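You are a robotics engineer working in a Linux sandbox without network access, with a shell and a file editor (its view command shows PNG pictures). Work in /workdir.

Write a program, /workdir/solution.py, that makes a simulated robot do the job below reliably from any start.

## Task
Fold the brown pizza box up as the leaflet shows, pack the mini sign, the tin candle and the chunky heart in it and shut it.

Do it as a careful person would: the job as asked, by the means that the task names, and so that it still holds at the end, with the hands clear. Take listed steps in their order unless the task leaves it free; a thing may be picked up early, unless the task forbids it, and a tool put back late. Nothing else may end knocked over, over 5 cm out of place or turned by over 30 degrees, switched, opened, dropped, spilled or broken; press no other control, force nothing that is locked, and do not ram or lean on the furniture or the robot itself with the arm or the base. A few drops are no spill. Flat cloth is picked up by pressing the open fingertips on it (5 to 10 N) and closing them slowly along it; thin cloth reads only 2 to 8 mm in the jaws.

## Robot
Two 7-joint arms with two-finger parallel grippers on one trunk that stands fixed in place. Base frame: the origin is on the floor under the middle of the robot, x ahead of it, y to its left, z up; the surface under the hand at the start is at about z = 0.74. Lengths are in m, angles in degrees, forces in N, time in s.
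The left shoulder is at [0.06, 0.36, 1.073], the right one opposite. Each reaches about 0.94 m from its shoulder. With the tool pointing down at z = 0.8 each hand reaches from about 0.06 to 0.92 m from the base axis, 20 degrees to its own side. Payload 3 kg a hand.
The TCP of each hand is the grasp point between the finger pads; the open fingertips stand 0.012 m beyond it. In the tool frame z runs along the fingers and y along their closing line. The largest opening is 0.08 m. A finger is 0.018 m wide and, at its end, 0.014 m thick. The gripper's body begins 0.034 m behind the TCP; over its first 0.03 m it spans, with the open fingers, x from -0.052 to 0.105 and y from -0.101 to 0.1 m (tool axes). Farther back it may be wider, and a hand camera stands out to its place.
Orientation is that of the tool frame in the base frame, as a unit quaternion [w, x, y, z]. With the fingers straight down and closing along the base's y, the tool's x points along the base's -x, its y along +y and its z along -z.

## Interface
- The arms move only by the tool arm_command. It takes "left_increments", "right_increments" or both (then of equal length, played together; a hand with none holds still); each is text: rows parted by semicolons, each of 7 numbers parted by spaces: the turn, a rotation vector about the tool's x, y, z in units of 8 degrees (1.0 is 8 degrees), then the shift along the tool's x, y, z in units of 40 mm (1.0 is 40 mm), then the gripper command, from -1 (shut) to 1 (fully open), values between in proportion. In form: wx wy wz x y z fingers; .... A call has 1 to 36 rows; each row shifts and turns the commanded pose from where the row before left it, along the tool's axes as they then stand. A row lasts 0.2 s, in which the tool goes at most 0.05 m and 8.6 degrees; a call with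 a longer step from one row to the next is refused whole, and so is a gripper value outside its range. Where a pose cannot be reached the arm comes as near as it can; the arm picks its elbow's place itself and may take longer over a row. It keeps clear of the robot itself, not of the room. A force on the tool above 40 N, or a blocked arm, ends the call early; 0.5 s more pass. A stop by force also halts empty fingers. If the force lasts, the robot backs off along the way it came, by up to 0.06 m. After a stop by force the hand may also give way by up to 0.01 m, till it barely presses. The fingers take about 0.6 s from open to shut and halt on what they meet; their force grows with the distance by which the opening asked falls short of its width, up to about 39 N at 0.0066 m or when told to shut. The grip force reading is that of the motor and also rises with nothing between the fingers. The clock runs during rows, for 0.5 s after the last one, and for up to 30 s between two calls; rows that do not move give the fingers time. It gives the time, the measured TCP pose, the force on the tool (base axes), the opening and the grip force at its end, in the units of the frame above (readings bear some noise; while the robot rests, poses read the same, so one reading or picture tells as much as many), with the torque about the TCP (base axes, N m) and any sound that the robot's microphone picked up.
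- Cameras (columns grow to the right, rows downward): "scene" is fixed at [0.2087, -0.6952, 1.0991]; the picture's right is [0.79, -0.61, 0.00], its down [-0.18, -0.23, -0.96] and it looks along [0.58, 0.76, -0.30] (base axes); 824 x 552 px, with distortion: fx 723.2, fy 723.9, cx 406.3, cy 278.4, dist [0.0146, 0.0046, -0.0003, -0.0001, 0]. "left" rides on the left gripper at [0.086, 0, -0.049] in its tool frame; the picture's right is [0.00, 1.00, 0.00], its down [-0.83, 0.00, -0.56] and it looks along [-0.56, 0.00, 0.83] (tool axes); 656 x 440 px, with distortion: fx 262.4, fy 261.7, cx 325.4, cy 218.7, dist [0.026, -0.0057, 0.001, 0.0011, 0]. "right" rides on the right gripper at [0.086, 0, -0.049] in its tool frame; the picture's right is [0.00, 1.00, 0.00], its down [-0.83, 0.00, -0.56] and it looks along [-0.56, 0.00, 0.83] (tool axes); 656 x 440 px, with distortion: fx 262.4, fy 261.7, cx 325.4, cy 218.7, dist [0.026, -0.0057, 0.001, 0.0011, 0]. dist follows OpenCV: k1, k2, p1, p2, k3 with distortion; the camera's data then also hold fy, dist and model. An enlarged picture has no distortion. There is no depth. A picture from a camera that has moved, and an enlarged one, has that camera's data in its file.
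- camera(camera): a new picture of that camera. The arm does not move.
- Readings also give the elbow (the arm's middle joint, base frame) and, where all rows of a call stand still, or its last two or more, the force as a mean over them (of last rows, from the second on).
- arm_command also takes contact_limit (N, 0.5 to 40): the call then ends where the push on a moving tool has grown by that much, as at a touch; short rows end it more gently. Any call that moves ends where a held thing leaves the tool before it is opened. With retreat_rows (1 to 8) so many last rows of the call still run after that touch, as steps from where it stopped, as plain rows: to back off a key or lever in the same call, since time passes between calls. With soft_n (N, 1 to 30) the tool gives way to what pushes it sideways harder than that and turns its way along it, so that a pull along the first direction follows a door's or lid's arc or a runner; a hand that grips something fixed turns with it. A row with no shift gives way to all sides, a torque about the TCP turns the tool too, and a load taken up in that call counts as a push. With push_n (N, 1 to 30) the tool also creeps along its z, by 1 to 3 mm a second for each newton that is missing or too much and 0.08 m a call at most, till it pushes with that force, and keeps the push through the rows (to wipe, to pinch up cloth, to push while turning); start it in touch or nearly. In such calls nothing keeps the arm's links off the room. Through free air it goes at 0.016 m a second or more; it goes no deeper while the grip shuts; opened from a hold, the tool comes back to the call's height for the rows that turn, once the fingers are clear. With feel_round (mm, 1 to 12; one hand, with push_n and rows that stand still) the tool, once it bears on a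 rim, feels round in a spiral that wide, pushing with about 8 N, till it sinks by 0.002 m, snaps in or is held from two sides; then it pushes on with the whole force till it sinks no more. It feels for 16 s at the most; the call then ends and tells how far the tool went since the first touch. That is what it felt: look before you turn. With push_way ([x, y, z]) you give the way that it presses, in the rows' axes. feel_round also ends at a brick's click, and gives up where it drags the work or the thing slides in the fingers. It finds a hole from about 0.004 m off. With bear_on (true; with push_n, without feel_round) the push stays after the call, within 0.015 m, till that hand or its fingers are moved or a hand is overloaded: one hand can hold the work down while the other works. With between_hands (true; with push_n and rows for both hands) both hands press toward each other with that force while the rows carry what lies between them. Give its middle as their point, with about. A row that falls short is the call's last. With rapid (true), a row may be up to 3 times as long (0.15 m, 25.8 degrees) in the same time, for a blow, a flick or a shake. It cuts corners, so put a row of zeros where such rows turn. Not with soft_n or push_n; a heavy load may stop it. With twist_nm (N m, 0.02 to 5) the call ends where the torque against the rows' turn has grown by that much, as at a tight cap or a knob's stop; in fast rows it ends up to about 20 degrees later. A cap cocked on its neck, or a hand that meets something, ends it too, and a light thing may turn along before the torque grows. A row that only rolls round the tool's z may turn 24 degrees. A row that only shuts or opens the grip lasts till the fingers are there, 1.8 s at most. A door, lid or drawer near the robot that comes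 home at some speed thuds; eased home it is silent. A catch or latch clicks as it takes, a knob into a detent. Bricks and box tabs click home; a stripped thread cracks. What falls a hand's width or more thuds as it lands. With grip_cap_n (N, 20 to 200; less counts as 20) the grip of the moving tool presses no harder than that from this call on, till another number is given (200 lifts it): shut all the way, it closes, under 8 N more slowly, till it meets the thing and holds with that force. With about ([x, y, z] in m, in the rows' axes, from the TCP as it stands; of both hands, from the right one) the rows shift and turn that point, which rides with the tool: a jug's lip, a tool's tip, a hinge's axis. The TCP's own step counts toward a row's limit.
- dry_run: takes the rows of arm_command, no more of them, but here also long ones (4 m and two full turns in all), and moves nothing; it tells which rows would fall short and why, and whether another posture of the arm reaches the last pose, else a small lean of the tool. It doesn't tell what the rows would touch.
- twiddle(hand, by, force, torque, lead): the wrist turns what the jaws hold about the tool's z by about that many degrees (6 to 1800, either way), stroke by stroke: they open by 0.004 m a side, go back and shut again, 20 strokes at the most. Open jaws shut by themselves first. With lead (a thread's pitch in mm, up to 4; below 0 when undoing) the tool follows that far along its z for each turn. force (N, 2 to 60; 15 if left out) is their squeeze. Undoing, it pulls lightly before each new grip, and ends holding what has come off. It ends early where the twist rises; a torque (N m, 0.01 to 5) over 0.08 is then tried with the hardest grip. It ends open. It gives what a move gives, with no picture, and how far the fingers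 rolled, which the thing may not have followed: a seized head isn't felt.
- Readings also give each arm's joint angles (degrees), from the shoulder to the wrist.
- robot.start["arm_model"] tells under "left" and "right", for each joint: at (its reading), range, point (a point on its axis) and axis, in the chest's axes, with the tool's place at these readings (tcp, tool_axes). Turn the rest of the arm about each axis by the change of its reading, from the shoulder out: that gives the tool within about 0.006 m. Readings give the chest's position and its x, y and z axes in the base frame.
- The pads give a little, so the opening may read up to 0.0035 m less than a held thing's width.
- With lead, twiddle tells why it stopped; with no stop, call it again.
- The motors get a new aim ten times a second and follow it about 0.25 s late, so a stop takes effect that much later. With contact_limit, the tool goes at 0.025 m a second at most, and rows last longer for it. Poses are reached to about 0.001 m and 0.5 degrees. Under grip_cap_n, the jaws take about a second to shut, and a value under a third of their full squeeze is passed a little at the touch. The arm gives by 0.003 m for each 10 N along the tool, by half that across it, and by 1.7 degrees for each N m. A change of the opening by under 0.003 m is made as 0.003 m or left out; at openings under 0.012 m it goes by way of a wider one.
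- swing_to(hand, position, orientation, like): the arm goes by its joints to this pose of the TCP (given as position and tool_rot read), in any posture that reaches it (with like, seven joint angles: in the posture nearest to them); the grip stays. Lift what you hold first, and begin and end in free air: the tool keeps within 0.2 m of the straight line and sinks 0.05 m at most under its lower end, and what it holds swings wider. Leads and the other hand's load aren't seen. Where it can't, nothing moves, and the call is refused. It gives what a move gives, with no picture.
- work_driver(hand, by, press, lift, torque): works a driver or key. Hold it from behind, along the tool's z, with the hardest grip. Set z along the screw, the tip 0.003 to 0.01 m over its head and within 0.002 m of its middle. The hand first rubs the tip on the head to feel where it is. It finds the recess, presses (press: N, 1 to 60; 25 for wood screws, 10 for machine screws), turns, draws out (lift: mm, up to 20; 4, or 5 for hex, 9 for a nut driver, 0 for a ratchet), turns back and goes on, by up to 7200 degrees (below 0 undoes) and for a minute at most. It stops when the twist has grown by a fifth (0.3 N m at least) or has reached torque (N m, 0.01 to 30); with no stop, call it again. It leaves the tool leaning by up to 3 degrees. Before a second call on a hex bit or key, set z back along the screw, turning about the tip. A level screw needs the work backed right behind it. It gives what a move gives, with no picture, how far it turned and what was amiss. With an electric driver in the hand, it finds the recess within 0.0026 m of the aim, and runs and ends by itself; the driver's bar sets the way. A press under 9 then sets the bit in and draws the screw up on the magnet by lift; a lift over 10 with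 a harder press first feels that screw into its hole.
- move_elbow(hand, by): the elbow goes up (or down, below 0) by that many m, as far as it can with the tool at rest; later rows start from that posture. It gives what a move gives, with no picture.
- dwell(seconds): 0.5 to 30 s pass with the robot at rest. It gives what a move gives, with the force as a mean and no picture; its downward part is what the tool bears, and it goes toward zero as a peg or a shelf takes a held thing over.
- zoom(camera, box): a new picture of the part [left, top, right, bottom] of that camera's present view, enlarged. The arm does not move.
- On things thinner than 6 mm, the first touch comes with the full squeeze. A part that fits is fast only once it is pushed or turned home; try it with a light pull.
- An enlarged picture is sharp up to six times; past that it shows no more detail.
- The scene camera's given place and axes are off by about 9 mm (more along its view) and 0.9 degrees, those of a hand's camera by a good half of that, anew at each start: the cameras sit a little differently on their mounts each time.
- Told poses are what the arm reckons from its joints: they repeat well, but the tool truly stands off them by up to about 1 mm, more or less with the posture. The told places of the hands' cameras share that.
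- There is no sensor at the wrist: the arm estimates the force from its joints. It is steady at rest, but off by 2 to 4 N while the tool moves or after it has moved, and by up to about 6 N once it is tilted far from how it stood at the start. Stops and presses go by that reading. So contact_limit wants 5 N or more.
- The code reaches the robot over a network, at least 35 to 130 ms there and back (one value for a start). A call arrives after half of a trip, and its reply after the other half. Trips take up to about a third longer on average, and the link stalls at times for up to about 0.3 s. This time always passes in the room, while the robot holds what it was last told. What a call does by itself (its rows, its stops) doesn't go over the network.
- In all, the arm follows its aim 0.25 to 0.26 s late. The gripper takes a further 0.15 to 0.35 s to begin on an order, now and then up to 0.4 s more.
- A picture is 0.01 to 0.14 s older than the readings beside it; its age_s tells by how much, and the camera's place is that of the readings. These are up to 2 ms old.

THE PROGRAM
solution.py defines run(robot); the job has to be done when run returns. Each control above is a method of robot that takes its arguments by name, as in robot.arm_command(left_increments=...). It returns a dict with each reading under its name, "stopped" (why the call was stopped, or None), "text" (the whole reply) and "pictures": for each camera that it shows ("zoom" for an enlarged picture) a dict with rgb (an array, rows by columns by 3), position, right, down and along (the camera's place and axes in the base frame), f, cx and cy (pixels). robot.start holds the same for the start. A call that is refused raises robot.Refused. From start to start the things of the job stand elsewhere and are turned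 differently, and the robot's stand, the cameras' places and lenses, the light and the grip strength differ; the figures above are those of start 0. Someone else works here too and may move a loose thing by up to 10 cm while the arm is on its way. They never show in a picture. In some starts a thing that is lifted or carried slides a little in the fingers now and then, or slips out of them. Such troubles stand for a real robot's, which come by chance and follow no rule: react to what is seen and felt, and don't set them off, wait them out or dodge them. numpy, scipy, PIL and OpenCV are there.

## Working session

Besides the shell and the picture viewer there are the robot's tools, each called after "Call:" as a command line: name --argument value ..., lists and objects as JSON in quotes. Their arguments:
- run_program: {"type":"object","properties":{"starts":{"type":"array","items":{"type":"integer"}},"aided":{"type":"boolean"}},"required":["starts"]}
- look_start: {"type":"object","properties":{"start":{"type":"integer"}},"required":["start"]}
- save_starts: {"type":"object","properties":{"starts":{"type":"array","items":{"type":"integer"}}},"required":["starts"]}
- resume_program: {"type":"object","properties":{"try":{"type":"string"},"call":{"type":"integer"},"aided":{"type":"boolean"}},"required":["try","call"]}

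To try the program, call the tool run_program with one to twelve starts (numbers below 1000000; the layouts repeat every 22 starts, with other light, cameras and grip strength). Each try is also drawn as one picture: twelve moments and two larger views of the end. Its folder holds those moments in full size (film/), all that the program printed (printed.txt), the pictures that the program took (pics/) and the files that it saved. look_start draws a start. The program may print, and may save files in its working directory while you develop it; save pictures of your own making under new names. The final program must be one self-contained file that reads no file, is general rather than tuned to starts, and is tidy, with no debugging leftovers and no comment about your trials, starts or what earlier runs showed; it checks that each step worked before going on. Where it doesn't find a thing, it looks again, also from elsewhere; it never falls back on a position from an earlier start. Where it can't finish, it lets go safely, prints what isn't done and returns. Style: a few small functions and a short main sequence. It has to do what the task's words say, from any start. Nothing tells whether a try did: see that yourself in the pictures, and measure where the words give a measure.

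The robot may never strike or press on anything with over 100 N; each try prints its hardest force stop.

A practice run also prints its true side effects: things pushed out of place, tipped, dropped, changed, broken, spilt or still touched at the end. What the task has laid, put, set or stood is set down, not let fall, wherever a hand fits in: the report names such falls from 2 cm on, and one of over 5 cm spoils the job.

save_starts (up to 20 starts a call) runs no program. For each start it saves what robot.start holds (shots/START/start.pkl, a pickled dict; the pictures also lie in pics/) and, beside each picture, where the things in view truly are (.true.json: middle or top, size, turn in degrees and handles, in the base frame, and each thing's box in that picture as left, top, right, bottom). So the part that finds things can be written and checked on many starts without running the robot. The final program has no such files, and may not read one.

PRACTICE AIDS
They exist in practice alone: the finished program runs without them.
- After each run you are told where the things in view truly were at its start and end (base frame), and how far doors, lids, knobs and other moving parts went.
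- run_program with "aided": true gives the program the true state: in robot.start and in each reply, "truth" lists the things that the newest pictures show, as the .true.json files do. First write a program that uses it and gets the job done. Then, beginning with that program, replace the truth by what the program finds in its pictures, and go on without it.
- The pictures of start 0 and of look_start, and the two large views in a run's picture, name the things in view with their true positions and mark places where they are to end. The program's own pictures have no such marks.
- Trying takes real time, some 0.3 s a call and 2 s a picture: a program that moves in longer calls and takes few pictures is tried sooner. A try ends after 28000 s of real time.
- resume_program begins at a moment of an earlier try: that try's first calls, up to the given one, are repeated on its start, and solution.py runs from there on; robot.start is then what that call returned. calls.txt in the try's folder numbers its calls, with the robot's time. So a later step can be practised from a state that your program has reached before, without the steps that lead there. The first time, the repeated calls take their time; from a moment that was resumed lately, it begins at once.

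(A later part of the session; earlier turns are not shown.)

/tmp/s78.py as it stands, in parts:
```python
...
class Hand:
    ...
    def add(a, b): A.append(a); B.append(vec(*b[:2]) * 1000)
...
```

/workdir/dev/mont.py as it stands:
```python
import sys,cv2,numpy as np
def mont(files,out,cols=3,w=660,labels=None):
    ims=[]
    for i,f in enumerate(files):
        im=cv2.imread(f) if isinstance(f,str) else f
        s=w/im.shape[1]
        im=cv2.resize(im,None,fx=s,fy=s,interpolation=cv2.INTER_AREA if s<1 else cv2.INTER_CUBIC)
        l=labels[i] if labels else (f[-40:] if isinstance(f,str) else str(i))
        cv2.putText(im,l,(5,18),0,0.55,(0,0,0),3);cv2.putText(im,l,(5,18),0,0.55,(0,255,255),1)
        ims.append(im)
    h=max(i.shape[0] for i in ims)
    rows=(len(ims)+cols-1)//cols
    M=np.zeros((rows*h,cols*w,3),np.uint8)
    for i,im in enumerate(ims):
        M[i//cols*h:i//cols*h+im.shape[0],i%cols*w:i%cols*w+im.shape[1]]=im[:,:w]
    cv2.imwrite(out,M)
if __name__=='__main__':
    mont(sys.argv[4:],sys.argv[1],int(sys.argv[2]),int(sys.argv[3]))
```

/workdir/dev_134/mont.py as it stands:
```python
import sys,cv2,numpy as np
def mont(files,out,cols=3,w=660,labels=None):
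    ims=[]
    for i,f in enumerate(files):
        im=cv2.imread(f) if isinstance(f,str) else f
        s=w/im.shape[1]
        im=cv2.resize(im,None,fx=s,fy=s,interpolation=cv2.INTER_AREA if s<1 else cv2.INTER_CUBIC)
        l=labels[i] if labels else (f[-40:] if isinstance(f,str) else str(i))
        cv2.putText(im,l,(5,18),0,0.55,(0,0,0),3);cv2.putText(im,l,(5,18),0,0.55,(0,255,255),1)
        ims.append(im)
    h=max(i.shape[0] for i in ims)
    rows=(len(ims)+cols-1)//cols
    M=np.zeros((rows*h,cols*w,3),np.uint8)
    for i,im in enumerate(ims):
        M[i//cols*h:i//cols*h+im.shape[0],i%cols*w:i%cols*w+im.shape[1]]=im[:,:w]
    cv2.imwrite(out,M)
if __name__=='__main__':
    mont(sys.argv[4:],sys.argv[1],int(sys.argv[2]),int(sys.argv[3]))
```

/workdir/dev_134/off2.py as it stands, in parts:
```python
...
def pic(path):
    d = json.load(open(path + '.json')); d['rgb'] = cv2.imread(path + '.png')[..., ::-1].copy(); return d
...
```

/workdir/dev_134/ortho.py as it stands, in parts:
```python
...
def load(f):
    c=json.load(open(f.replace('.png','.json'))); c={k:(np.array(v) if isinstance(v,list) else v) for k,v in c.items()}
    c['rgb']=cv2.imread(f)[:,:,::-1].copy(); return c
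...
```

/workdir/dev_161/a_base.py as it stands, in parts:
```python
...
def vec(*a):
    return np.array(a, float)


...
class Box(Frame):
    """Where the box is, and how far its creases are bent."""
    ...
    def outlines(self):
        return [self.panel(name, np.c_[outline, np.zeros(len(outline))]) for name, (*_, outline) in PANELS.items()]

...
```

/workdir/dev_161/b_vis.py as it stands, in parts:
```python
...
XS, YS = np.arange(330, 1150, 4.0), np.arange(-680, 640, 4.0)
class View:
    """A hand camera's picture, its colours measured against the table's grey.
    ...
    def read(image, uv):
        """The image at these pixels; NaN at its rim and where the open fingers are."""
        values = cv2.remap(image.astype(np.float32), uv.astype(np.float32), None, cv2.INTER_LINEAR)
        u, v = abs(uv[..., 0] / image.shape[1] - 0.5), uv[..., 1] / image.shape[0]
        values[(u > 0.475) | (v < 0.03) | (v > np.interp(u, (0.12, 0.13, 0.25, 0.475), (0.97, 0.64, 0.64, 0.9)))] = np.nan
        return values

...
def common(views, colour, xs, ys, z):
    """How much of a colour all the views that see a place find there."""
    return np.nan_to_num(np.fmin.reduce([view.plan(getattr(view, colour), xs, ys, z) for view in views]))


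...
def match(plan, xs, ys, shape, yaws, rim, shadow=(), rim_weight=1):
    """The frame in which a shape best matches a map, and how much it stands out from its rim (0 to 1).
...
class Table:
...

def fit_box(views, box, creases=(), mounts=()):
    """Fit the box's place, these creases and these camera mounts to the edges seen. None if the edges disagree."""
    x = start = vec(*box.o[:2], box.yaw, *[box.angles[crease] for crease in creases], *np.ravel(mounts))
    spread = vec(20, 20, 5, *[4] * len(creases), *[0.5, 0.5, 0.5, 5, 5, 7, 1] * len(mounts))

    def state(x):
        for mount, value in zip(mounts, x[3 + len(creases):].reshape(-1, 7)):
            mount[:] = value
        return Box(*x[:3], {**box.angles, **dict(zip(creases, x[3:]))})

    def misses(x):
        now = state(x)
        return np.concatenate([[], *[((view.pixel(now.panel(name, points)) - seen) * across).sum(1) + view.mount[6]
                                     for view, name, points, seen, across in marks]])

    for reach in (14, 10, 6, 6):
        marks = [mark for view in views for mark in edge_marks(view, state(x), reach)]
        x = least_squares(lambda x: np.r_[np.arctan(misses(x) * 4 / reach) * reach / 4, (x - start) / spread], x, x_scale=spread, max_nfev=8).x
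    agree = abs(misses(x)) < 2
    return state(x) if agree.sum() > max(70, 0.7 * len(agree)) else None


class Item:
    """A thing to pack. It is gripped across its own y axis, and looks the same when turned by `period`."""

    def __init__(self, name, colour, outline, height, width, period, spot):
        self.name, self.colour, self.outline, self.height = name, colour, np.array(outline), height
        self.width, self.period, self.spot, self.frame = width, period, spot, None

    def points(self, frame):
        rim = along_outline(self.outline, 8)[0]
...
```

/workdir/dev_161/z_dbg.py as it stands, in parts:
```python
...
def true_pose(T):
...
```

View /tmp/m.png

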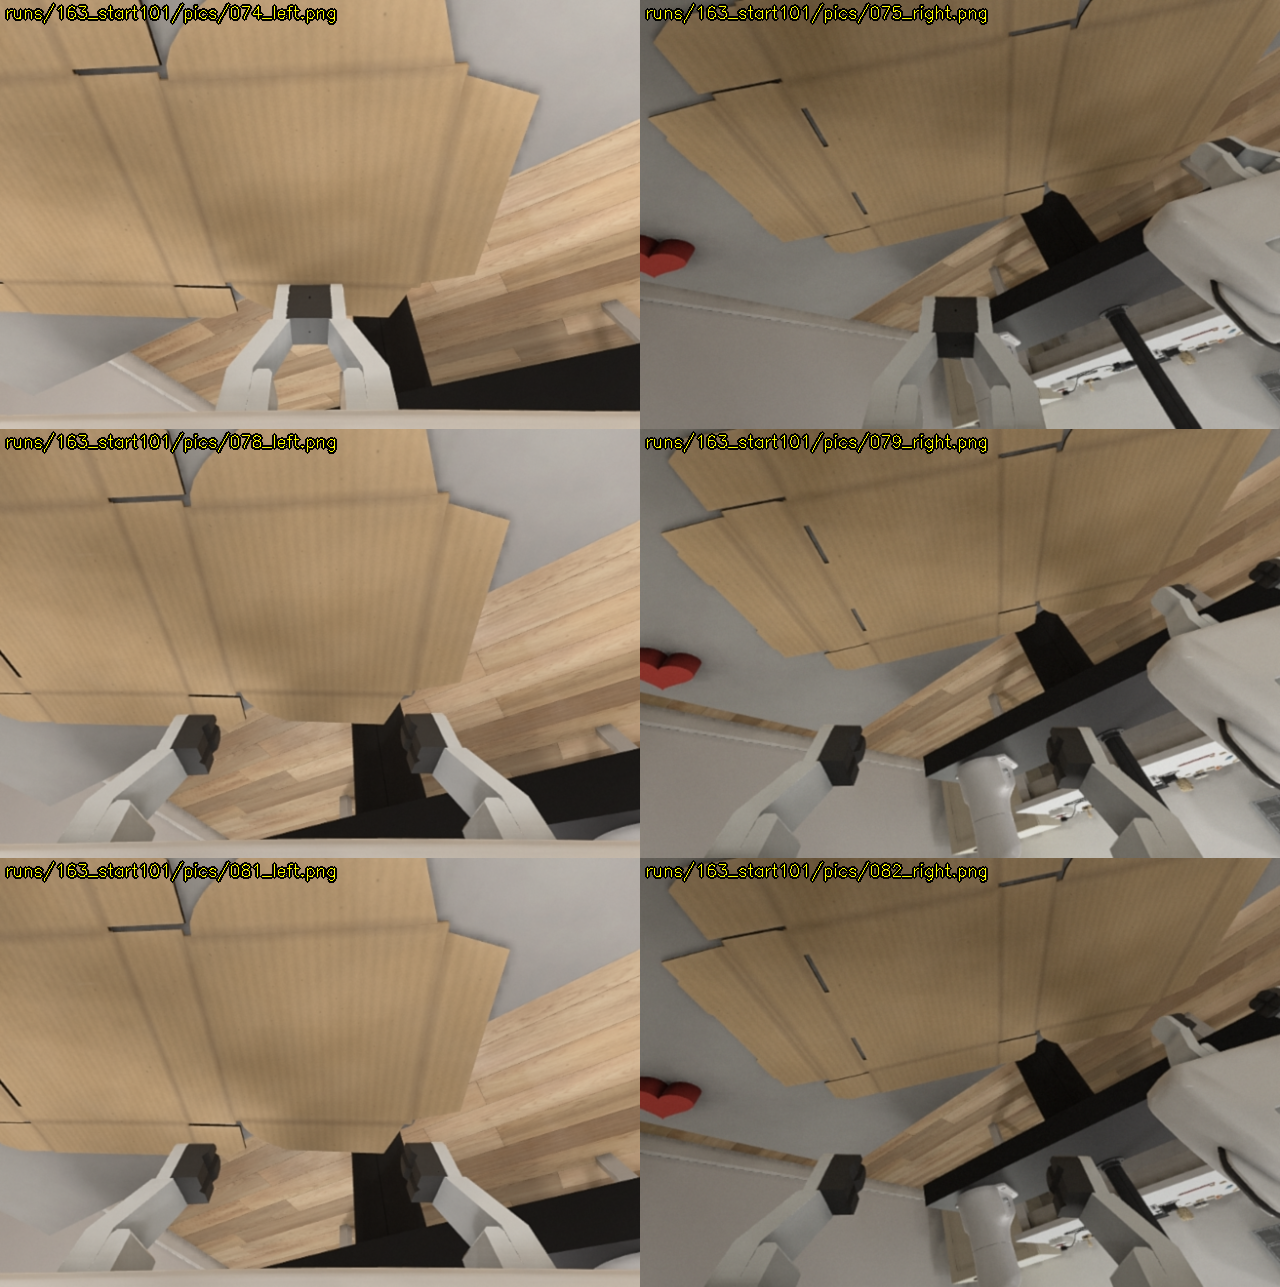

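Call:
run_program --starts '[101]' --aided true

```text
start 101: the program ran to its end; ended at 203 s after 105 calls; force stops 0; side effects: none; picture: runs/164_start101/film.png
truly, at the start (base frame, m): brown pizza box middle [0.676, 0.015, 0.741], turned 149.0 degrees; mini sign middle [0.7, -0.331, 0.751], turned -66.0 degrees; brown pizza box inside top [0.675, 0.014, 0.743], turned 149.0 degrees; tin candle middle [0.948, -0.296, 0.756], turned -77.0 degrees; chunky heart middle [0.757, 0.307, 0.75], turned -155.0 degrees; brown pizza box lid flap middle [0.504, -0.269, 0.741], turned to 0.0 degrees (shut 90.0, open 0.0); brown pizza box lid middle [0.559, -0.178, 0.741], turned to 0.0 degrees (shut 90.0, open 0.0); brown pizza box right side middle [0.582, 0.073, 0.741], turned to 0.0 degrees (shut 90.0, open 0.0); brown pizza box left lid wing middle [0.643, -0.233, 0.741], turned to 0.0 degrees (shut 90.0, open 0.0); brown pizza box right lid wing middle [0.471, -0.129, 0.741], turned to 0.0 degrees (shut 90.0, open 0.0); brown pizza box right front ear middle [0.643, 0.173, 0.741], turned to -0.0 degrees (shut 90.0, open 0.0); brown pizza box right back ear middle [0.522, -0.026, 0.741], turned to 0.0 degrees (shut 90.0, open 0.0); brown pizza box back wall middle [0.616, -0.084, 0.741], turned to -0.0 degrees (shut 90.0, open 0.0); brown pizza box left back ear middle [0.711, -0.141, 0.741], turned to 0.0 degrees (shut 90.0, open 0.0); brown pizza box front wall middle [0.736, 0.114, 0.741], turned to -0.0 degrees (shut 90.0, open 0.0); brown pizza box wall top middle [0.751, 0.137, 0.741], turned to -0.0 degrees (shut 90.0, open 0.0)
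truly, at the end (base frame, m): brown pizza box middle [0.685, 0.089, 0.741], turned 147.0 degrees; mini sign middle [0.714, -0.345, 0.751], turned -88.0 degrees; brown pizza box inside top [0.684, 0.087, 0.743], turned 147.0 degrees; tin candle middle [0.948, -0.296, 0.756], turned -77.0 degrees; chunky heart middle [0.791, 0.306, 0.75], turned -159.0 degrees; brown pizza box inner wall middle [0.777, 0.232, 0.742], turned to -0.0 degrees (shut 90.0, open 0.0); brown pizza box lid flap middle [0.506, -0.191, 0.742], turned to 0.1 degrees (shut 90.0, open 0.0); brown pizza box wall top middle [0.762, 0.209, 0.742], turned to -0.0 degrees (shut 90.0, open 0.0); brown pizza box front wall middle [0.748, 0.186, 0.742], turned to 0.0 degrees (shut 90.0, open 0.0); brown pizza box right front ear middle [0.656, 0.247, 0.742], turned to 0.0 degrees (shut 90.0, open 0.0); brown pizza box left front ear middle [0.842, 0.128, 0.742], turned to 0.0 degrees (shut 90.0, open 0.0); brown pizza box lid middle [0.563, -0.102, 0.741], turned to -0.0 degrees (shut 90.0, open 0.0); brown pizza box right lid wing middle [0.477, -0.05, 0.742], turned to 0.0 degrees (shut 90.0, open 0.0); brown pizza box left lid wing middle [0.646, -0.159, 0.742], turned to 0.1 degrees (shut 90.0, open 0.0); box leaflet middle [1.022, 0.035, 0.873], turned -91.0 degrees
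truly, parts that move: brown pizza box lid flap turns from 90 (shut) to 0 (open) degrees: 0 at the start, 0 to 0.1 on the way, 0.1 at the end; brown pizza box lid turns from 90 (shut) to 0 (open) degrees: 0 at the start, 0 to 0 on the way, -0 at the end; brown pizza box right side turns from 90 (shut) to 0 (open) degrees: 0 at the start, 0 to 0 on the way, 0 at the end; brown pizza box left lid wing turns from 90 (shut) to 0 (open) degrees: 0 at the start, 0 to 0.1 on the way, 0.1 at the end; brown pizza box right lid wing turns from 90 (shut) to 0 (open) degrees: 0 at the start, 0 to 0 on the way, 0 at the end; brown pizza box right front ear turns from 90 (shut) to 0 (open) degrees: -0 at the start, -0 to 0.1 on the way, 0 at the end; brown pizza box right back ear turns from 90 (shut) to 0 (open) degrees: 0 at the start, 0 to 0 on the way, 0 at the end; brown pizza box back wall turns from 90 (shut) to 0 (open) degrees: -0 at the start, -0 to -0 on the way, 0 at the end
Not done: fold the tray, fold the lid and the back wall, pack the items, shut the lid (the box was not recognised).
```

```bash
cd /workdir && cat runs/164_start101/log.txt | cut -c1-250
```

```text
6/4s   fit failed
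12/12s   STOP the table's edge was not seen 
18/21s   searched mini sign [ 698.3 -326.9  114. ] err [-1.7  4.1  0. ]
18/21s   searched tin candle [ 941.2 -293.1    0. ] err [-6.8  2.9  0. ]
18/21s   searched chunky heart [755.  302.3 205.5] err [-2.  -4.7  0.5]
18/21s survey [ 576.7 -122.2  146. ] err [ -99.5 -137.2  177.3] 
18/21s  table [ 506. -444.  374.] leaflet [ 938. -188.] [938. 244.] [array([ -2.1,  -0.9,  -0.1, -10.2,   6.7,   9.9,   4.8]), array([-0.9, -0. , -0.5, -2.3,  4.7,  7.4,  4.2])]
18/21s   [ 698.3 -326.9  114. ] err [-1.7  4.1  0. ] [ 941.2 -293.1    0. ] err [-6.8  2.9  0. ] [755.  302.3 205.5] err [-2.  -4.7  0.5]
20/27s   grip mini sign right G h 294 0 0 room 117
23/30s   sight mini sign True [ 698.5 -330.7  111. ] err [-1.5  0.3 -3. ]
26/36s   held 49.5
30/45s   lowered -0.8 [ 714. -344.   91.] w 49.5
35/50s   sight mini sign True [ 712.3 -345.1   91.5] err [-1.7 -0.1 -0.5]
37/53s   grip chunky heart left G h 206 0 0 room 126
40/59s   sight chunky heart True [751.9 307.8 207. ] err [-5.1  0.8  2. ]
43/65s   held 48.2
47/75s   lowered -0.2 [786. 304. 207.] w 48.2
52/80s   sight chunky heart True [785.6 307.5 202.5] err [-5.4  1.5  1.5]
52/80s drag
56/98s   STOP the right hand fell short [array([0., 0., 0.]), array([0., 0., 0.])]
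57/99s   STOP the left hand fell short [array([0., 0., 0.]), array([0., 0., 0.])]
59/103s   STOP the left hand fell short [array([0., 0., 0.]), array([0., 0., 0.])]
61/103s  look [ 557.1 -108.1  141.2] err [-119.3 -123.9  172.5] 
61/103s drag
62/105s   STOP the left hand fell short [array([0., 0., 0.]), array([0., 0., 0.])]
67/123s   STOP the right hand fell short [array([0., 0., 0.]), array([0., 0., 0.])]
68/123s   STOP the left hand fell short [array([0., 0., 0.]), array([0., 0., 0.])]
70/126s   STOP the left hand fell short [array([0., 0., 0.]), array([0., 0., 0.])]
72/126s   fit failed
72/126s  look [685.   17.3 -31.2] err [8.6 1.5 0.1] 
72/126s drag
73/129s   STOP the left hand fell short [array([0., 0., 0.]), array([0., 0., 0.])]
85/160s  look [656.3  74.8 -32.7] err [-12.9  -2.6  -0.2] 
85/160s drag
97/192s   fit failed
97/192s   fit failed
100/195s   fit failed
100/195s   fit failed
101/199s   STOP the left hand fell short [array([0., 0., 0.]), array([0., 0., 0.])]
103/199s   fit failed
103/199s   fit failed
```

```bash
cd /workdir && P=runs/163_start101/pics; python3 dev/mont.py /tmp/m.png 2 640 $P/002_left.png $P/003_right.png $P/005_left.png $P/006_right.png $P/009_left.png $P/010_right.png
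```

```text
(no output)
```

View /tmp/m.png

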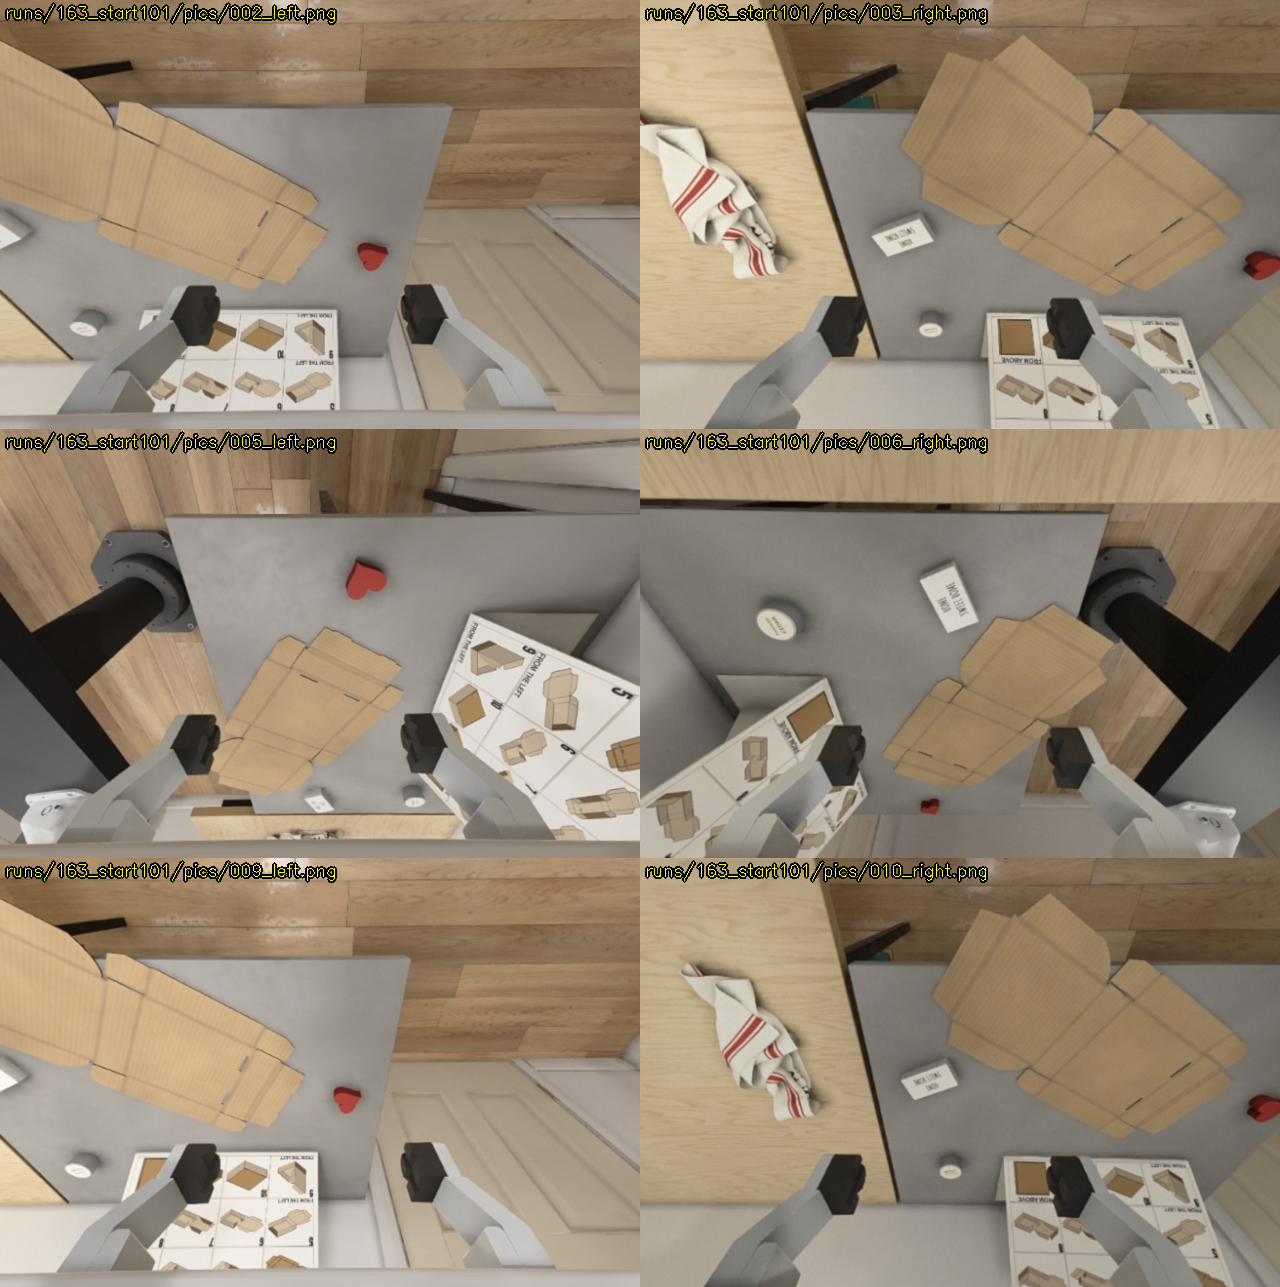

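```bash
cd /workdir && cat dev/sv.py dev/mock.py; ls shots | tr '\n' ' '; ls shots/0 shots/0/pics; cat runs/163_start101/pics/002_left.json; ls runs | wc -l; du -sh runs; df -h /workdir | tail -1
```

```text
exec(open('/workdir/dev/off2.py').read())
import os
def surveys(first=0):
    seen=set()
    for d in sorted(glob.glob('/workdir/runs/*_start*'),reverse=True):
        if int(d.split('/')[-1][:3])<first: continue
        P=[d+'/pics/'+n for n in ('002_left','003_right','006_left','007_right')]
        P=[p[:-5] for p in sorted(glob.glob(d+'/pics/00[1-9]_*.json')) if 'true' not in p][:4]
        k=int(d.split('start')[-1])
        if len(P)<4 or k in seen: continue
        pics=[pic(p) for p in P]
        if not (abs(pics[2]['position'][0]-0.69)<0.01 and abs(pics[0]['position'][0]-0.434)<0.01): continue
        seen.add(k); M={'left':np.zeros(7),'right':np.zeros(7)}
        yield k,d,[View(q,M['left' if 'left' in p else 'right']) for p,q in zip(P,pics)],M
for f in ('a_base','b_vis','d_steps'): exec(open(f'/workdir/dev/{f}.py').read())
class Rb: start={h+'_'+k:v for h,y in (('left',.3),('right',-.3)) for k,v in (('position',[.55,y,1.]),('tool_rot',[0,0,1,0]),('width',.08))}
LOG=[]
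def play(paths,**o):
    for h,ps in paths.items():
        for p in ps: LOG.append((TAG,h.name,*p))
        h.p,h.R,h.w=ps[-1]
        if 'contact_limit' in o: h.p=h.p+vec(0,0,4)
        h.reply={**h.reply,h.name+'_position':h.p/1000,h.name+'_tool_rot':Rotation.from_matrix(h.R).as_quat()[[3,0,1,2]],h.name+'_width':max(h.w,8)/1000}
    return 'contact_limit' in o
def hand_points(w):
    parts=[((-9,9),(s*w/2,s*(w/2+14)),(-8,12)) for s in (1,-1)]+[((-10,10),(s*w/2,s*(w/2+25)),(-34,-14)) for s in (1,-1)]+[((-30,30),(-100,100),(-90,-34)),((-52,105),(-35,35),(-110,-34))]
    return np.concatenate([grid(*[np.linspace(a,b,2+int(abs(b-a)/12)) for a,b in part]).reshape(-1,3) for part in parts])
B=Box(600,100,0,{'far side':80,'near side':80,'back wall':0,'lid':0})
for f in (fold_far_side,fold_near_side,fold_front_ears,crease_front,roll_front,fold_back_ears,fold_far_wing,fold_near_wing,fold_flap,lift_lid,raise_back):
    L,R=Hand(Rb,'left'),Hand(Rb,'right'); TAG=f.__name__
    b=B.bent({'far side':0}) if f is fold_far_side else B.bent({'back wall':15}) if f is raise_back else B
    f(L,R,b)
im=np.full((420,760,3),255,np.uint8); px=lambda P:np.round(np.c_[300-P[:,1],230-P[:,0]]).astype(np.int32)
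for zmax,col in ((42,(200,200,255)),(36,(0,0,255)),(25,(0,0,120))):
  for tag,n,p,Rr,w in LOG:
    P=B.local(hand_points(w)@Rr.T+p); P=P[P[:,2]<zmax]
    for q in px(P): cv2.circle(im,tuple(int(v) for v in q),2,col,-1)
for o in Box(0,0,0).outlines(): cv2.polylines(im,[px(o)],True,(255,0,0))
for x in range(-150,201,50): cv2.line(im,(0,230-x),(760,230-x),(0,200,0)); cv2.putText(im,str(x),(0,228-x),0,0.4,0)
for y in range(-450,301,50): cv2.line(im,(300-y,0),(300-y,420),(0,200,0)); cv2.putText(im,str(y),(302-y,415),0,0.4,0)
cv2.imwrite('/workdir/dev/m1.png',cv2.resize(im,None,fx=1.5,fy=1.5))
0 1 10 11 12 13 14 15 16 17 18 19 2 20 21 22 23 3 4 5 6 7 8 9 shots/0:
pics
start.pkl

shots/0/pics:
000_left.json
000_left.png
000_left.true.json
000_right.json
000_right.png
000_right.true.json
000_scene.json
000_scene.png
000_scene.true.json
{"position": [0.4385, 0.1992, 1.0756], "right": [0.0017, 1.0, -0.0014], "down": [0.8281, -0.0005, 0.5606], "along": [0.5606, -0.0021, -0.8281], "f": 262.4, "cx": 325.4, "cy": 218.7, "fy": 261.7, "dist": [0.026, -0.0057, 0.001, 0.0011, 0], "model": "radial", "age_s": 0.02}235
5.1G	runs
/dev/vda        252G  6.7G   75G   9% /
```

```bash
cd /workdir && cat dev/off2.py; cat dev/layouts.py; python3 -c "
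import json,glob
for k in range(22):
    T={}
    for f in glob.glob(f'shots/{k}/pics/*.true.json'):
        j=json.load(open(f)); j=j if isinstance(j,list) else j.get('things',j)
        for t in j: T[t['name']]=t
    t=T.get('brown pizza box'); print(k, t and t['centre'], t and t['yaw'], [ (n,T[n]['centre'][:2]) for n in ('mini sign','tin candle','chunky heart') if n in T])
"
```

```text
import sys, json, glob, pickle, time
for f in ('a_base', 'b_vis', 'c_job', 'd_steps', 'e_main', 'z_dbg'): exec(open(f'/workdir/dev/{f}.py').read())
sys.path.insert(0, '/workdir/dev')
from mont import mont
def make(cls, d):
    o = cls.__new__(cls); o.__dict__.update(d); return o
def pic(path):
    d = json.load(open(path + '.json')); d['rgb'] = cv2.imread(path + '.png')[..., ::-1].copy(); return d
def load_look(path):
    L = pickle.load(open(path, 'rb'))
    views = [View({**r, 'rgb': cv2.imdecode(r['rgb'], 1)}, m) for r, m in L['views']]
    return views, make(Box, L['box']), L['creases'], make(Table, L['table']), L['truth']
def true_angles(T): return {NAMES.get(n[16:], n[16:]): t['now'] for n, t in T.items() if 'now' in t}
def draw(view, box, marks=True, mode='rgb'):
    im = np.clip(view.rgb[..., ::-1] * 130, 0, 255).astype(np.uint8).copy() if mode == 'rgb' else np.repeat(np.clip(getattr(view, mode) * 255, 0, 255).astype(np.uint8)[..., None], 3, 2)
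    if box is not None:
        for face in box.faces():
            cv2.polylines(im, [np.round(view.pixel(box.panel(*face)) * 16).astype(np.int32)], True, (0, 255, 0), 1, cv2.LINE_AA, 4)
        if marks:
            for _, name, points, seen, across in edge_marks(view, box, 6):
                for p in seen: cv2.circle(im, tuple(np.round(p).astype(int)), 1, (0, 0, 255), -1)
    return im
import json,glob,numpy as np,sys
sys.path.insert(0,'dev')
from lib0 import *
def things(k):
    T={}
    for f in glob.glob(f'shots/{k}/pics/*.true.json'):
        for t in json.load(open(f))['things']: T[t['name']]=t
    return T
if __name__=='__main__':
  for k in range(22):
    T=things(k); B=Box(list(T.values()))
    rel=lambda n: (np.round(B.R.T@(np.array(T[n]['centre'])-B.o)*1000)[:2].astype(int).tolist() if n in T else None)
    L=T.get('box leaflet')
    print(k,np.round(B.o[:2],3),round(B.yaw,1),'leaf',(L['centre'][:2],L['yaw']+90) if L else None,rel('box leaflet'),'heart',rel('chunky heart'),'sign',rel('mini sign'),'candle',rel('tin candle'))
0 [0.717, 0.069, 0.741] 166.0 [('mini sign', [0.622, -0.329]), ('tin candle', [0.753, -0.321]), ('chunky heart', [0.87, 0.33])]
1 [0.655, 0.013, 0.741] 151.0 [('mini sign', [0.562, -0.413]), ('tin candle', [0.686, -0.428]), ('chunky heart', [0.795, 0.261])]
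2 [0.71, 0.163, 0.741] 165.0 [('mini sign', [0.58, -0.242]), ('tin candle', [0.814, -0.269]), ('chunky heart', [0.875, 0.364])]
3 [0.686, 0.124, 0.741] -177.0 [('mini sign', [0.883, -0.27]), ('tin candle', [0.52, -0.265]), ('chunky heart', [0.555, 0.321])]
4 [0.723, -0.142, 0.741] -175.0 [('mini sign', [0.576, -0.48]), ('tin candle', [0.553, -0.352]), ('chunky heart', [0.829, 0.226])]
5 [0.674, -0.013, 0.741] -171.0 [('mini sign', [0.636, -0.451]), ('tin candle', [0.804, -0.434]), ('chunky heart', [0.719, 0.238])]
6 [0.574, 0.095, 0.741] -177.0 [('mini sign', [0.618, -0.327]), ('tin candle', [0.844, -0.317]), ('chunky heart', [0.659, 0.348])]
7 [0.677, 0.002, 0.741] -175.0 [('mini sign', [0.704, -0.484]), ('tin candle', [0.903, -0.381]), ('chunky heart', [0.797, 0.251])]
8 [0.713, 0.007, 0.741] -174.0 [('mini sign', [0.608, -0.37]), ('tin candle', [0.925, -0.337]), ('chunky heart', [0.644, 0.253])]
9 [0.656, 0.148, 0.741] -168.0 [('mini sign', [0.626, -0.232]), ('tin candle', [0.899, -0.216]), ('chunky heart', [0.753, 0.411])]
10 [0.617, 0.045, 0.741] -158.0 [('mini sign', [0.566, -0.315]), ('tin candle', [0.848, -0.297]), ('chunky heart', [0.566, 0.319])]
11 [0.666, 0.022, 0.741] -157.0 [('mini sign', [0.59, -0.268]), ('tin candle', [0.913, -0.368]), ('chunky heart', [0.661, 0.318])]
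12 [0.659, -0.011, 0.741] -162.0 [('mini sign', [0.594, -0.384]), ('tin candle', [0.584, -0.283]), ('chunky heart', [0.773, 0.315])]
13 [0.676, 0.015, 0.741] 149.0 [('mini sign', [0.7, -0.331]), ('tin candle', [0.948, -0.297]), ('chunky heart', [0.757, 0.307])]
14 [0.695, 0.056, 0.741] 176.0 [('mini sign', [0.638, -0.411]), ('tin candle', [0.736, -0.363]), ('chunky heart', [0.904, 0.314])]
15 [0.679, 0.094, 0.741] 175.0 [('mini sign', [0.866, -0.297]), ('tin candle', [0.505, -0.264]), ('chunky heart', [0.629, 0.358])]
16 [0.625, 0.067, 0.741] -176.0 [('mini sign', [0.512, -0.321]), ('tin candle', [0.848, -0.257]), ('chunky heart', [0.729, 0.365])]
17 [0.687, -0.059, 0.741] -162.0 [('mini sign', [0.563, -0.312]), ('tin candle', [0.874, -0.439]), ('chunky heart', [0.64, 0.24])]
18 [0.663, 0.115, 0.741] -172.0 [('mini sign', [0.574, -0.286]), ('tin candle', [0.907, -0.268]), ('chunky heart', [0.6, 0.362])]
19 [0.608, 0.016, 0.741] -173.0 [('mini sign', [0.538, -0.375]), ('tin candle', [0.875, -0.31]), ('chunky heart', [0.712, 0.261])]
20 [0.697, 0.058, 0.741] 176.0 [('mini sign', [0.622, -0.367]), ('tin candle', [0.921, -0.348]), ('chunky heart', [0.816, 0.318])]
21 [0.665, 0.054, 0.741] -176.0 [('mini sign', [0.921, -0.336]), ('tin candle', [0.696, -0.377]), ('chunky heart', [0.674, 0.33])]
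```

```bash
cd /workdir && cat > dev/sv2.py <<'E'
exec(open('/workdir/dev/off2.py').read())
def truth(k):
    T={}
    for f in glob.glob(f'/workdir/shots/{k%22}/pics/*.true.json'):
        for t in json.load(open(f))['things']: T[t['name']]=t
    return T
def surveys(only=None):
    seen=set()
    for d in sorted(glob.glob('/workdir/runs/*_start*'),reverse=True):
        k=int(d.split('start')[-1])
        if only and k not in only: continue
        P=[p[:-5] for p in sorted(glob.glob(d+'/pics/00[1-9]_*.json')) if 'true' not in p][:4]
        if len(P)<4 or k in seen: continue
        pics=[pic(p) for p in P]
        if not (abs(pics[2]['position'][0]-0.69)<0.01 and abs(pics[0]['position'][0]-0.434)<0.01): continue
        seen.add(k); M={'left':np.zeros(7),'right':np.zeros(7)}
        yield k,d,[View(q,M['left' if 'left' in p else 'right']) for p,q in zip(P,pics)],M
E
cat > /tmp/a1.py <<'E'
exec(open('/workdir/dev/sv2.py').read())
src=open('/workdir/dev/b_vis.py').read()
f=src[src.index('def fit_box'):src.index('class Item')].replace("return state(x) if agree.sum() > max(70, 0.7 * len(agree)) else None","return state(x), agree.sum(), len(agree), (abs(misses(x))<1).sum()").replace('def fit_box','def fit2')
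exec(f)
for k,d,views,M in surveys():
    tp=true_pose(truth(k))
    fp=[o[:,:2] for o in Box(0,0,0).outlines()]
    plan=common(views,'brown',XS,YS,3); out=[]
    for c in (0,180):
        fr,s=match(plan,XS,YS,fp,range(int(tp[2])+c-90,int(tp[2])+c+90,3),20)
        for m in M.values(): m[:]=0
        b,n,N,n1=fit2(views,Box(*fr.o[:2],fr.yaw),mounts=list(M.values()))
        out.append('%.3f agree %d/%d (%.2f) %d mount %.1f %.0f %.1f'%(s,n,N,n/N,n1,max(abs(m[:3]).max() for m in M.values()),max(abs(m[3:6]).max() for m in M.values()),max(abs(m[6]) for m in M.values())) + (' err %s'%(vec(*b.o[:2],b.yaw)-tp) if not c else ''))
        for m in M.values(): m[:]=0
    print(k,k%22,' | '.join(out),flush=True)
E
time python3 /tmp/a1.py
```

```text
101 13 0.629 agree 832/838 (0.99) 811 mount 0.7 19 0.0 err [ 0.5 -0.2  0.2] | 0.645 agree 414/637 (0.65) 288 mount 2.1 23 4.5
109 21 0.737 agree 836/837 (1.00) 814 mount 0.4 3 0.3 err [1.1 0.4 0. ] | 0.644 agree 393/602 (0.65) 269 mount 2.7 27 4.6
108 20 0.902 agree 1015/1015 (1.00) 992 mount 0.4 11 0.4 err [-0.1  0.5  0. ] | 0.698 agree 344/725 (0.47) 242 mount 2.1 14 2.2
107 19 0.850 agree 995/998 (1.00) 972 mount 0.5 6 0.2 err [-0.9  0.9 -0.1] | 0.755 agree 408/652 (0.63) 290 mount 1.2 11 4.1
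106 18 0.912 agree 1058/1059 (1.00) 1039 mount 0.5 6 0.8 err [-0.2 -0.5  0.3] | 0.780 agree 431/748 (0.58) 306 mount 2.7 17 3.6
105 17 0.934 agree 1021/1021 (1.00) 1003 mount 1.0 6 0.2 err [ 0.6 -0.2  0.2] | 0.762 agree 410/682 (0.60) 269 mount 1.1 7 0.2
104 16 0.873 agree 1007/1009 (1.00) 994 mount 0.9 8 0.1 err [-0.3 -0.3 -0.2] | 0.783 agree 419/686 (0.61) 288 mount 1.2 8 2.9
103 15 0.906 agree 1068/1071 (1.00) 1052 mount 0.6 9 0.7 err [-0.2  0.8 -0.1] | 0.791 agree 423/723 (0.59) 283 mount 1.4 20 2.3
102 14 0.872 agree 975/975 (1.00) 956 mount 0.2 6 0.2 err [ 0.7 -1.6  0.4] | 0.734 agree 440/658 (0.67) 302 mount 3.4 15 5.2
100 12 0.877 agree 1012/1020 (0.99) 999 mount 0.5 3 0.5 err [ 0.2 -0.6  0.3] | 0.740 agree 455/740 (0.61) 286 mount 1.7 26 2.4
51 7 0.717 agree 878/879 (1.00) 859 mount 0.8 10 0.8 err [-0.6 -1.1  0. ] | 0.647 agree 424/654 (0.65) 289 mount 1.1 20 2.3
49 5 0.763 agree 885/886 (1.00) 868 mount 0.4 9 0.4 err [ 0.1 -0.7  0.3] | 0.686 agree 439/667 (0.66) 298 mount 1.6 18 2.1
48 4 0.816 agree 884/884 (1.00) 864 mount 0.6 6 0.1 err [0.7 1.1 0.2] | 0.714 agree 393/683 (0.58) 279 mount 2.1 28 1.8
47 3 0.920 agree 1061/1063 (1.00) 1044 mount 0.5 9 0.3 err [ 0.8 -0.2 -0.3] | 0.770 agree 446/710 (0.63) 283 mount 0.7 10 0.5
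46 2 0.868 agree 1060/1064 (1.00) 1046 mount 0.5 6 0.1 err [ 0.7  0.4 -0.2] | 0.779 agree 432/800 (0.54) 300 mount 1.6 19 1.5
44 0 0.866 agree 926/926 (1.00) 916 mount 0.6 4 0.5 err [0.7 0.5 0.1] | 0.719 agree 397/730 (0.54) 284 mount 1.7 14 1.9
39 17 0.890 agree 1020/1020 (1.00) 999 mount 0.4 5 0.4 err [-0.1  2.1 -0.1] | 0.786 agree 448/722 (0.62) 299 mount 2.2 35 0.6
38 16 0.857 agree 1007/1011 (1.00) 987 mount 0.4 4 0.0 err [ 0.6  0.  -0. ] | 0.779 agree 442/680 (0.65) 319 mount 2.1 12 2.0
34 12 0.868 agree 1006/1015 (0.99) 986 mount 0.7 3 0.5 err [-0.2 -0.8  0.1] | 0.724 agree 459/753 (0.61) 287 mount 0.8 7 0.5
32 10 0.845 agree 977/978 (1.00) 959 mount 0.3 11 0.4 err [-1.1 -0.5  0.2] | 0.752 agree 437/697 (0.63) 288 mount 2.0 21 2.8
36 14 0.876 agree 979/979 (1.00) 960 mount 0.4 2 0.4 err [ 0.5 -0.5  0. ] | 0.712 agree 410/663 (0.62) 284 mount 2.9 14 3.3
33 11 0.844 agree 987/988 (1.00) 976 mount 0.8 3 0.3 err [-0.8 -0.5  0.5] | 0.745 agree 446/690 (0.65) 298 mount 1.7 10 1.4
29 7 0.730 agree 883/884 (1.00) 870 mount 0.7 13 0.7 err [-0.5 -0.2 -0.4] | 0.669 agree 426/665 (0.64) 301 mount 1.2 12 2.2
28 6 0.676 agree 831/834 (1.00) 813 mount 0.6 8 0.5 err [-0.4 -0.2  0.2] | 0.600 agree 406/667 (0.61) 294 mount 2.1 41 1.5
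27 5 0.757 agree 878/878 (1.00) 864 mount 0.6 8 0.1 err [ 0.9  1.  -0.3] | 0.691 agree 430/655 (0.66) 286 mount 1.6 22 2.2
23 1 0.680 agree 823/828 (0.99) 804 mount 0.3 6 0.2 err [0.6 0.6 0.2] | 0.671 agree 438/636 (0.69) 291 mount 1.6 14 5.9
22 0 0.847 agree 941/942 (1.00) 918 mount 0.8 4 0.2 err [ 0.9  0.3 -0.1] | 0.733 agree 376/725 (0.52) 262 mount 0.8 11 1.2
37 15 0.926 agree 1077/1079 (1.00) 1059 mount 0.5 5 0.8 err [ 0.4  1.2 -0.1] | 0.798 agree 452/735 (0.61) 291 mount 1.4 17 2.4
35 13 0.720 agree 816/817 (1.00) 793 mount 0.5 12 0.3 err [ 2.  -0.4 -0.3] | 0.619 agree 423/623 (0.68) 291 mount 1.6 20 4.0
31 9 0.834 agree 1031/1045 (0.99) 1013 mount 0.8 7 0.7 err [-0.2  0.8  0.1] | 0.776 agree 436/690 (0.63) 301 mount 1.0 21 1.8
24 2 0.791 agree 1085/1086 (1.00) 1066 mount 0.9 28 0.6 err [ 0.4  1.  -0.3] | 0.739 agree 434/751 (0.58) 304 mount 0.8 38 4.1
43 21 0.699 agree 827/829 (1.00) 806 mount 0.4 8 0.2 err [0.2 0.6 0.1] | 0.626 agree 402/599 (0.67) 276 mount 2.3 11 1.9
40 18 0.840 agree 1057/1060 (1.00) 1041 mount 0.6 10 0.1 err [ 1.2 -0.9  0.3] | 0.779 agree 420/789 (0.53) 287 mount 1.9 16 1.6
26 4 0.846 agree 881/881 (1.00) 864 mount 0.5 6 0.4 err [ 0.4 -0.9 -0.1] | 0.680 agree 372/694 (0.54) 253 mount 1.4 11 1.5
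25 3 0.855 agree 1071/1071 (1.00) 1058 mount 0.5 8 0.3 err [-1.2  0.4  0. ] | 0.783 agree 440/754 (0.58) 307 mount 1.7 22 2.2
42 20 0.861 agree 1010/1012 (1.00) 995 mount 0.8 6 0.1 err [ 0.2  0.  -0.4] | 0.785 agree 392/731 (0.54) 271 mount 1.8 8 2.2
41 19 0.866 agree 1006/1008 (1.00) 990 mount 0.8 6 0.2 err [-0.3  0.8 -0.4] | 0.783 agree 425/662 (0.64) 290 mount 1.7 36 3.6
30 8 0.865 agree 1031/1031 (1.00) 1018 mount 1.0 7 0.4 err [-0.5 -0.6  0.8] | 0.792 agree 452/719 (0.63) 331 mount 3.1 31 5.7
18 18 0.897 agree 1062/1062 (1.00) 1048 mount 0.7 8 0.6 err [-0.5  0.9  0.5] | 0.768 agree 420/778 (0.54) 294 mount 1.9 21 1.9
17 17 0.909 agree 1039/1039 (1.00) 1015 mount 0.4 5 0.0 err [0.5 1.9 0.1] | 0.767 agree 442/823 (0.54) 321 mount 2.8 24 4.2
16 16 0.842 agree 1006/1009 (1.00) 990 mount 0.6 13 0.4 err [-0.4  1.  -0.3] | 0.752 agree 430/670 (0.64) 314 mount 2.2 19 2.2
4 4 0.797 agree 892/892 (1.00) 876 mount 0.5 7 0.2 err [ 0.7 -0.7  0.2] | 0.669 agree 381/691 (0.55) 260 mount 1.4 14 1.2
3 3 0.886 agree 1075/1077 (1.00) 1051 mount 0.6 5 0.3 err [ 0.5  0.1 -0.4] | 0.801 agree 466/781 (0.60) 292 mount 1.8 25 2.6
15 15 0.788 agree 1095/1096 (1.00) 1080 mount 0.6 10 0.5 err [ 0.1  0.1 -0.1] | 0.743 agree 451/739 (0.61) 290 mount 2.2 14 2.4
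12 12 0.853 agree 1007/1015 (0.99) 990 mount 0.6 5 0.4 err [-0.8 -0.7  0.2] | 0.752 agree 462/745 (0.62) 298 mount 1.6 26 3.3
11 11 0.861 agree 973/973 (1.00) 950 mount 0.5 7 0.2 err [-0.8  0.9 -0.3] | 0.756 agree 430/749 (0.57) 303 mount 1.5 17 2.5
1 1 0.707 agree 813/813 (1.00) 791 mount 0.5 10 0.4 err [ 1.3 -0.4  0.2] | 0.624 agree 401/638 (0.63) 272 mount 1.8 28 4.3
8 8 0.899 agree 1052/1052 (1.00) 1042 mount 0.6 10 0.7 err [-0.2 -0.8  0.2] | 0.794 agree 473/715 (0.66) 372 mount 2.3 19 5.7
21 21 0.756 agree 835/840 (0.99) 819 mount 0.6 6 0.4 err [-0.2  0.2  0.3] | 0.645 agree 391/644 (0.61) 242 mount 2.1 25 4.8
20 20 0.823 agree 1008/1009 (1.00) 986 mount 0.8 9 0.6 err [ 0.3 -0.6 -0.1] | 0.737 agree 396/691 (0.57) 314 mount 2.3 18 2.1
2 2 0.917 agree 1046/1050 (1.00) 1028 mount 0.6 13 0.4 err [-0.2  0.3  0.1] | 0.733 agree 415/781 (0.53) 279 mount 1.5 10 2.2
0 0 0.844 agree 960/960 (1.00) 944 mount 0.6 8 0.6 err [ 0.2 -1.   0.1] | 0.733 agree 451/702 (0.64) 308 mount 2.5 20 5.1
9 9 0.931 agree 1023/1039 (0.98) 1008 mount 0.6 3 0.5 err [0.7 1.3 0.1] | 0.778 agree 426/695 (0.61) 285 mount 1.8 13 2.9
7 7 0.750 agree 887/888 (1.00) 872 mount 0.9 6 0.1 err [ 0.   0.9 -0.6] | 0.677 agree 432/681 (0.63) 295 mount 1.9 20 2.0
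5 5 0.745 agree 881/881 (1.00) 865 mount 1.0 4 0.5 err [-0.6 -0.3  0.4] | 0.680 agree 409/643 (0.64) 280 mount 0.9 11 2.5
14 14 0.856 agree 978/979 (1.00) 965 mount 0.5 7 0.5 err [-0.5 -0.5  0.5] | 0.739 agree 421/641 (0.66) 285 mount 1.0 27 4.7
13 13 0.734 agree 807/810 (1.00) 788 mount 0.5 5 0.1 err [ 1.   0.5 -0.2] | 0.623 agree 419/627 (0.67) 288 mount 2.6 23 5.3
6 6 0.733 agree 819/823 (1.00) 798 mount 0.4 6 0.3 err [ 0.9  1.3 -0.3] | 0.611 agree 395/660 (0.60) 282 mount 2.5 42 1.3
10 10 0.848 agree 975/977 (1.00) 961 mount 0.7 4 0.1 err [-0.5 -0.1  0. ] | 0.726 agree 441/680 (0.65) 275 mount 1.9 22 4.2
real	4m13.984s
user	6m50.694s
sys	0m1.016s
```

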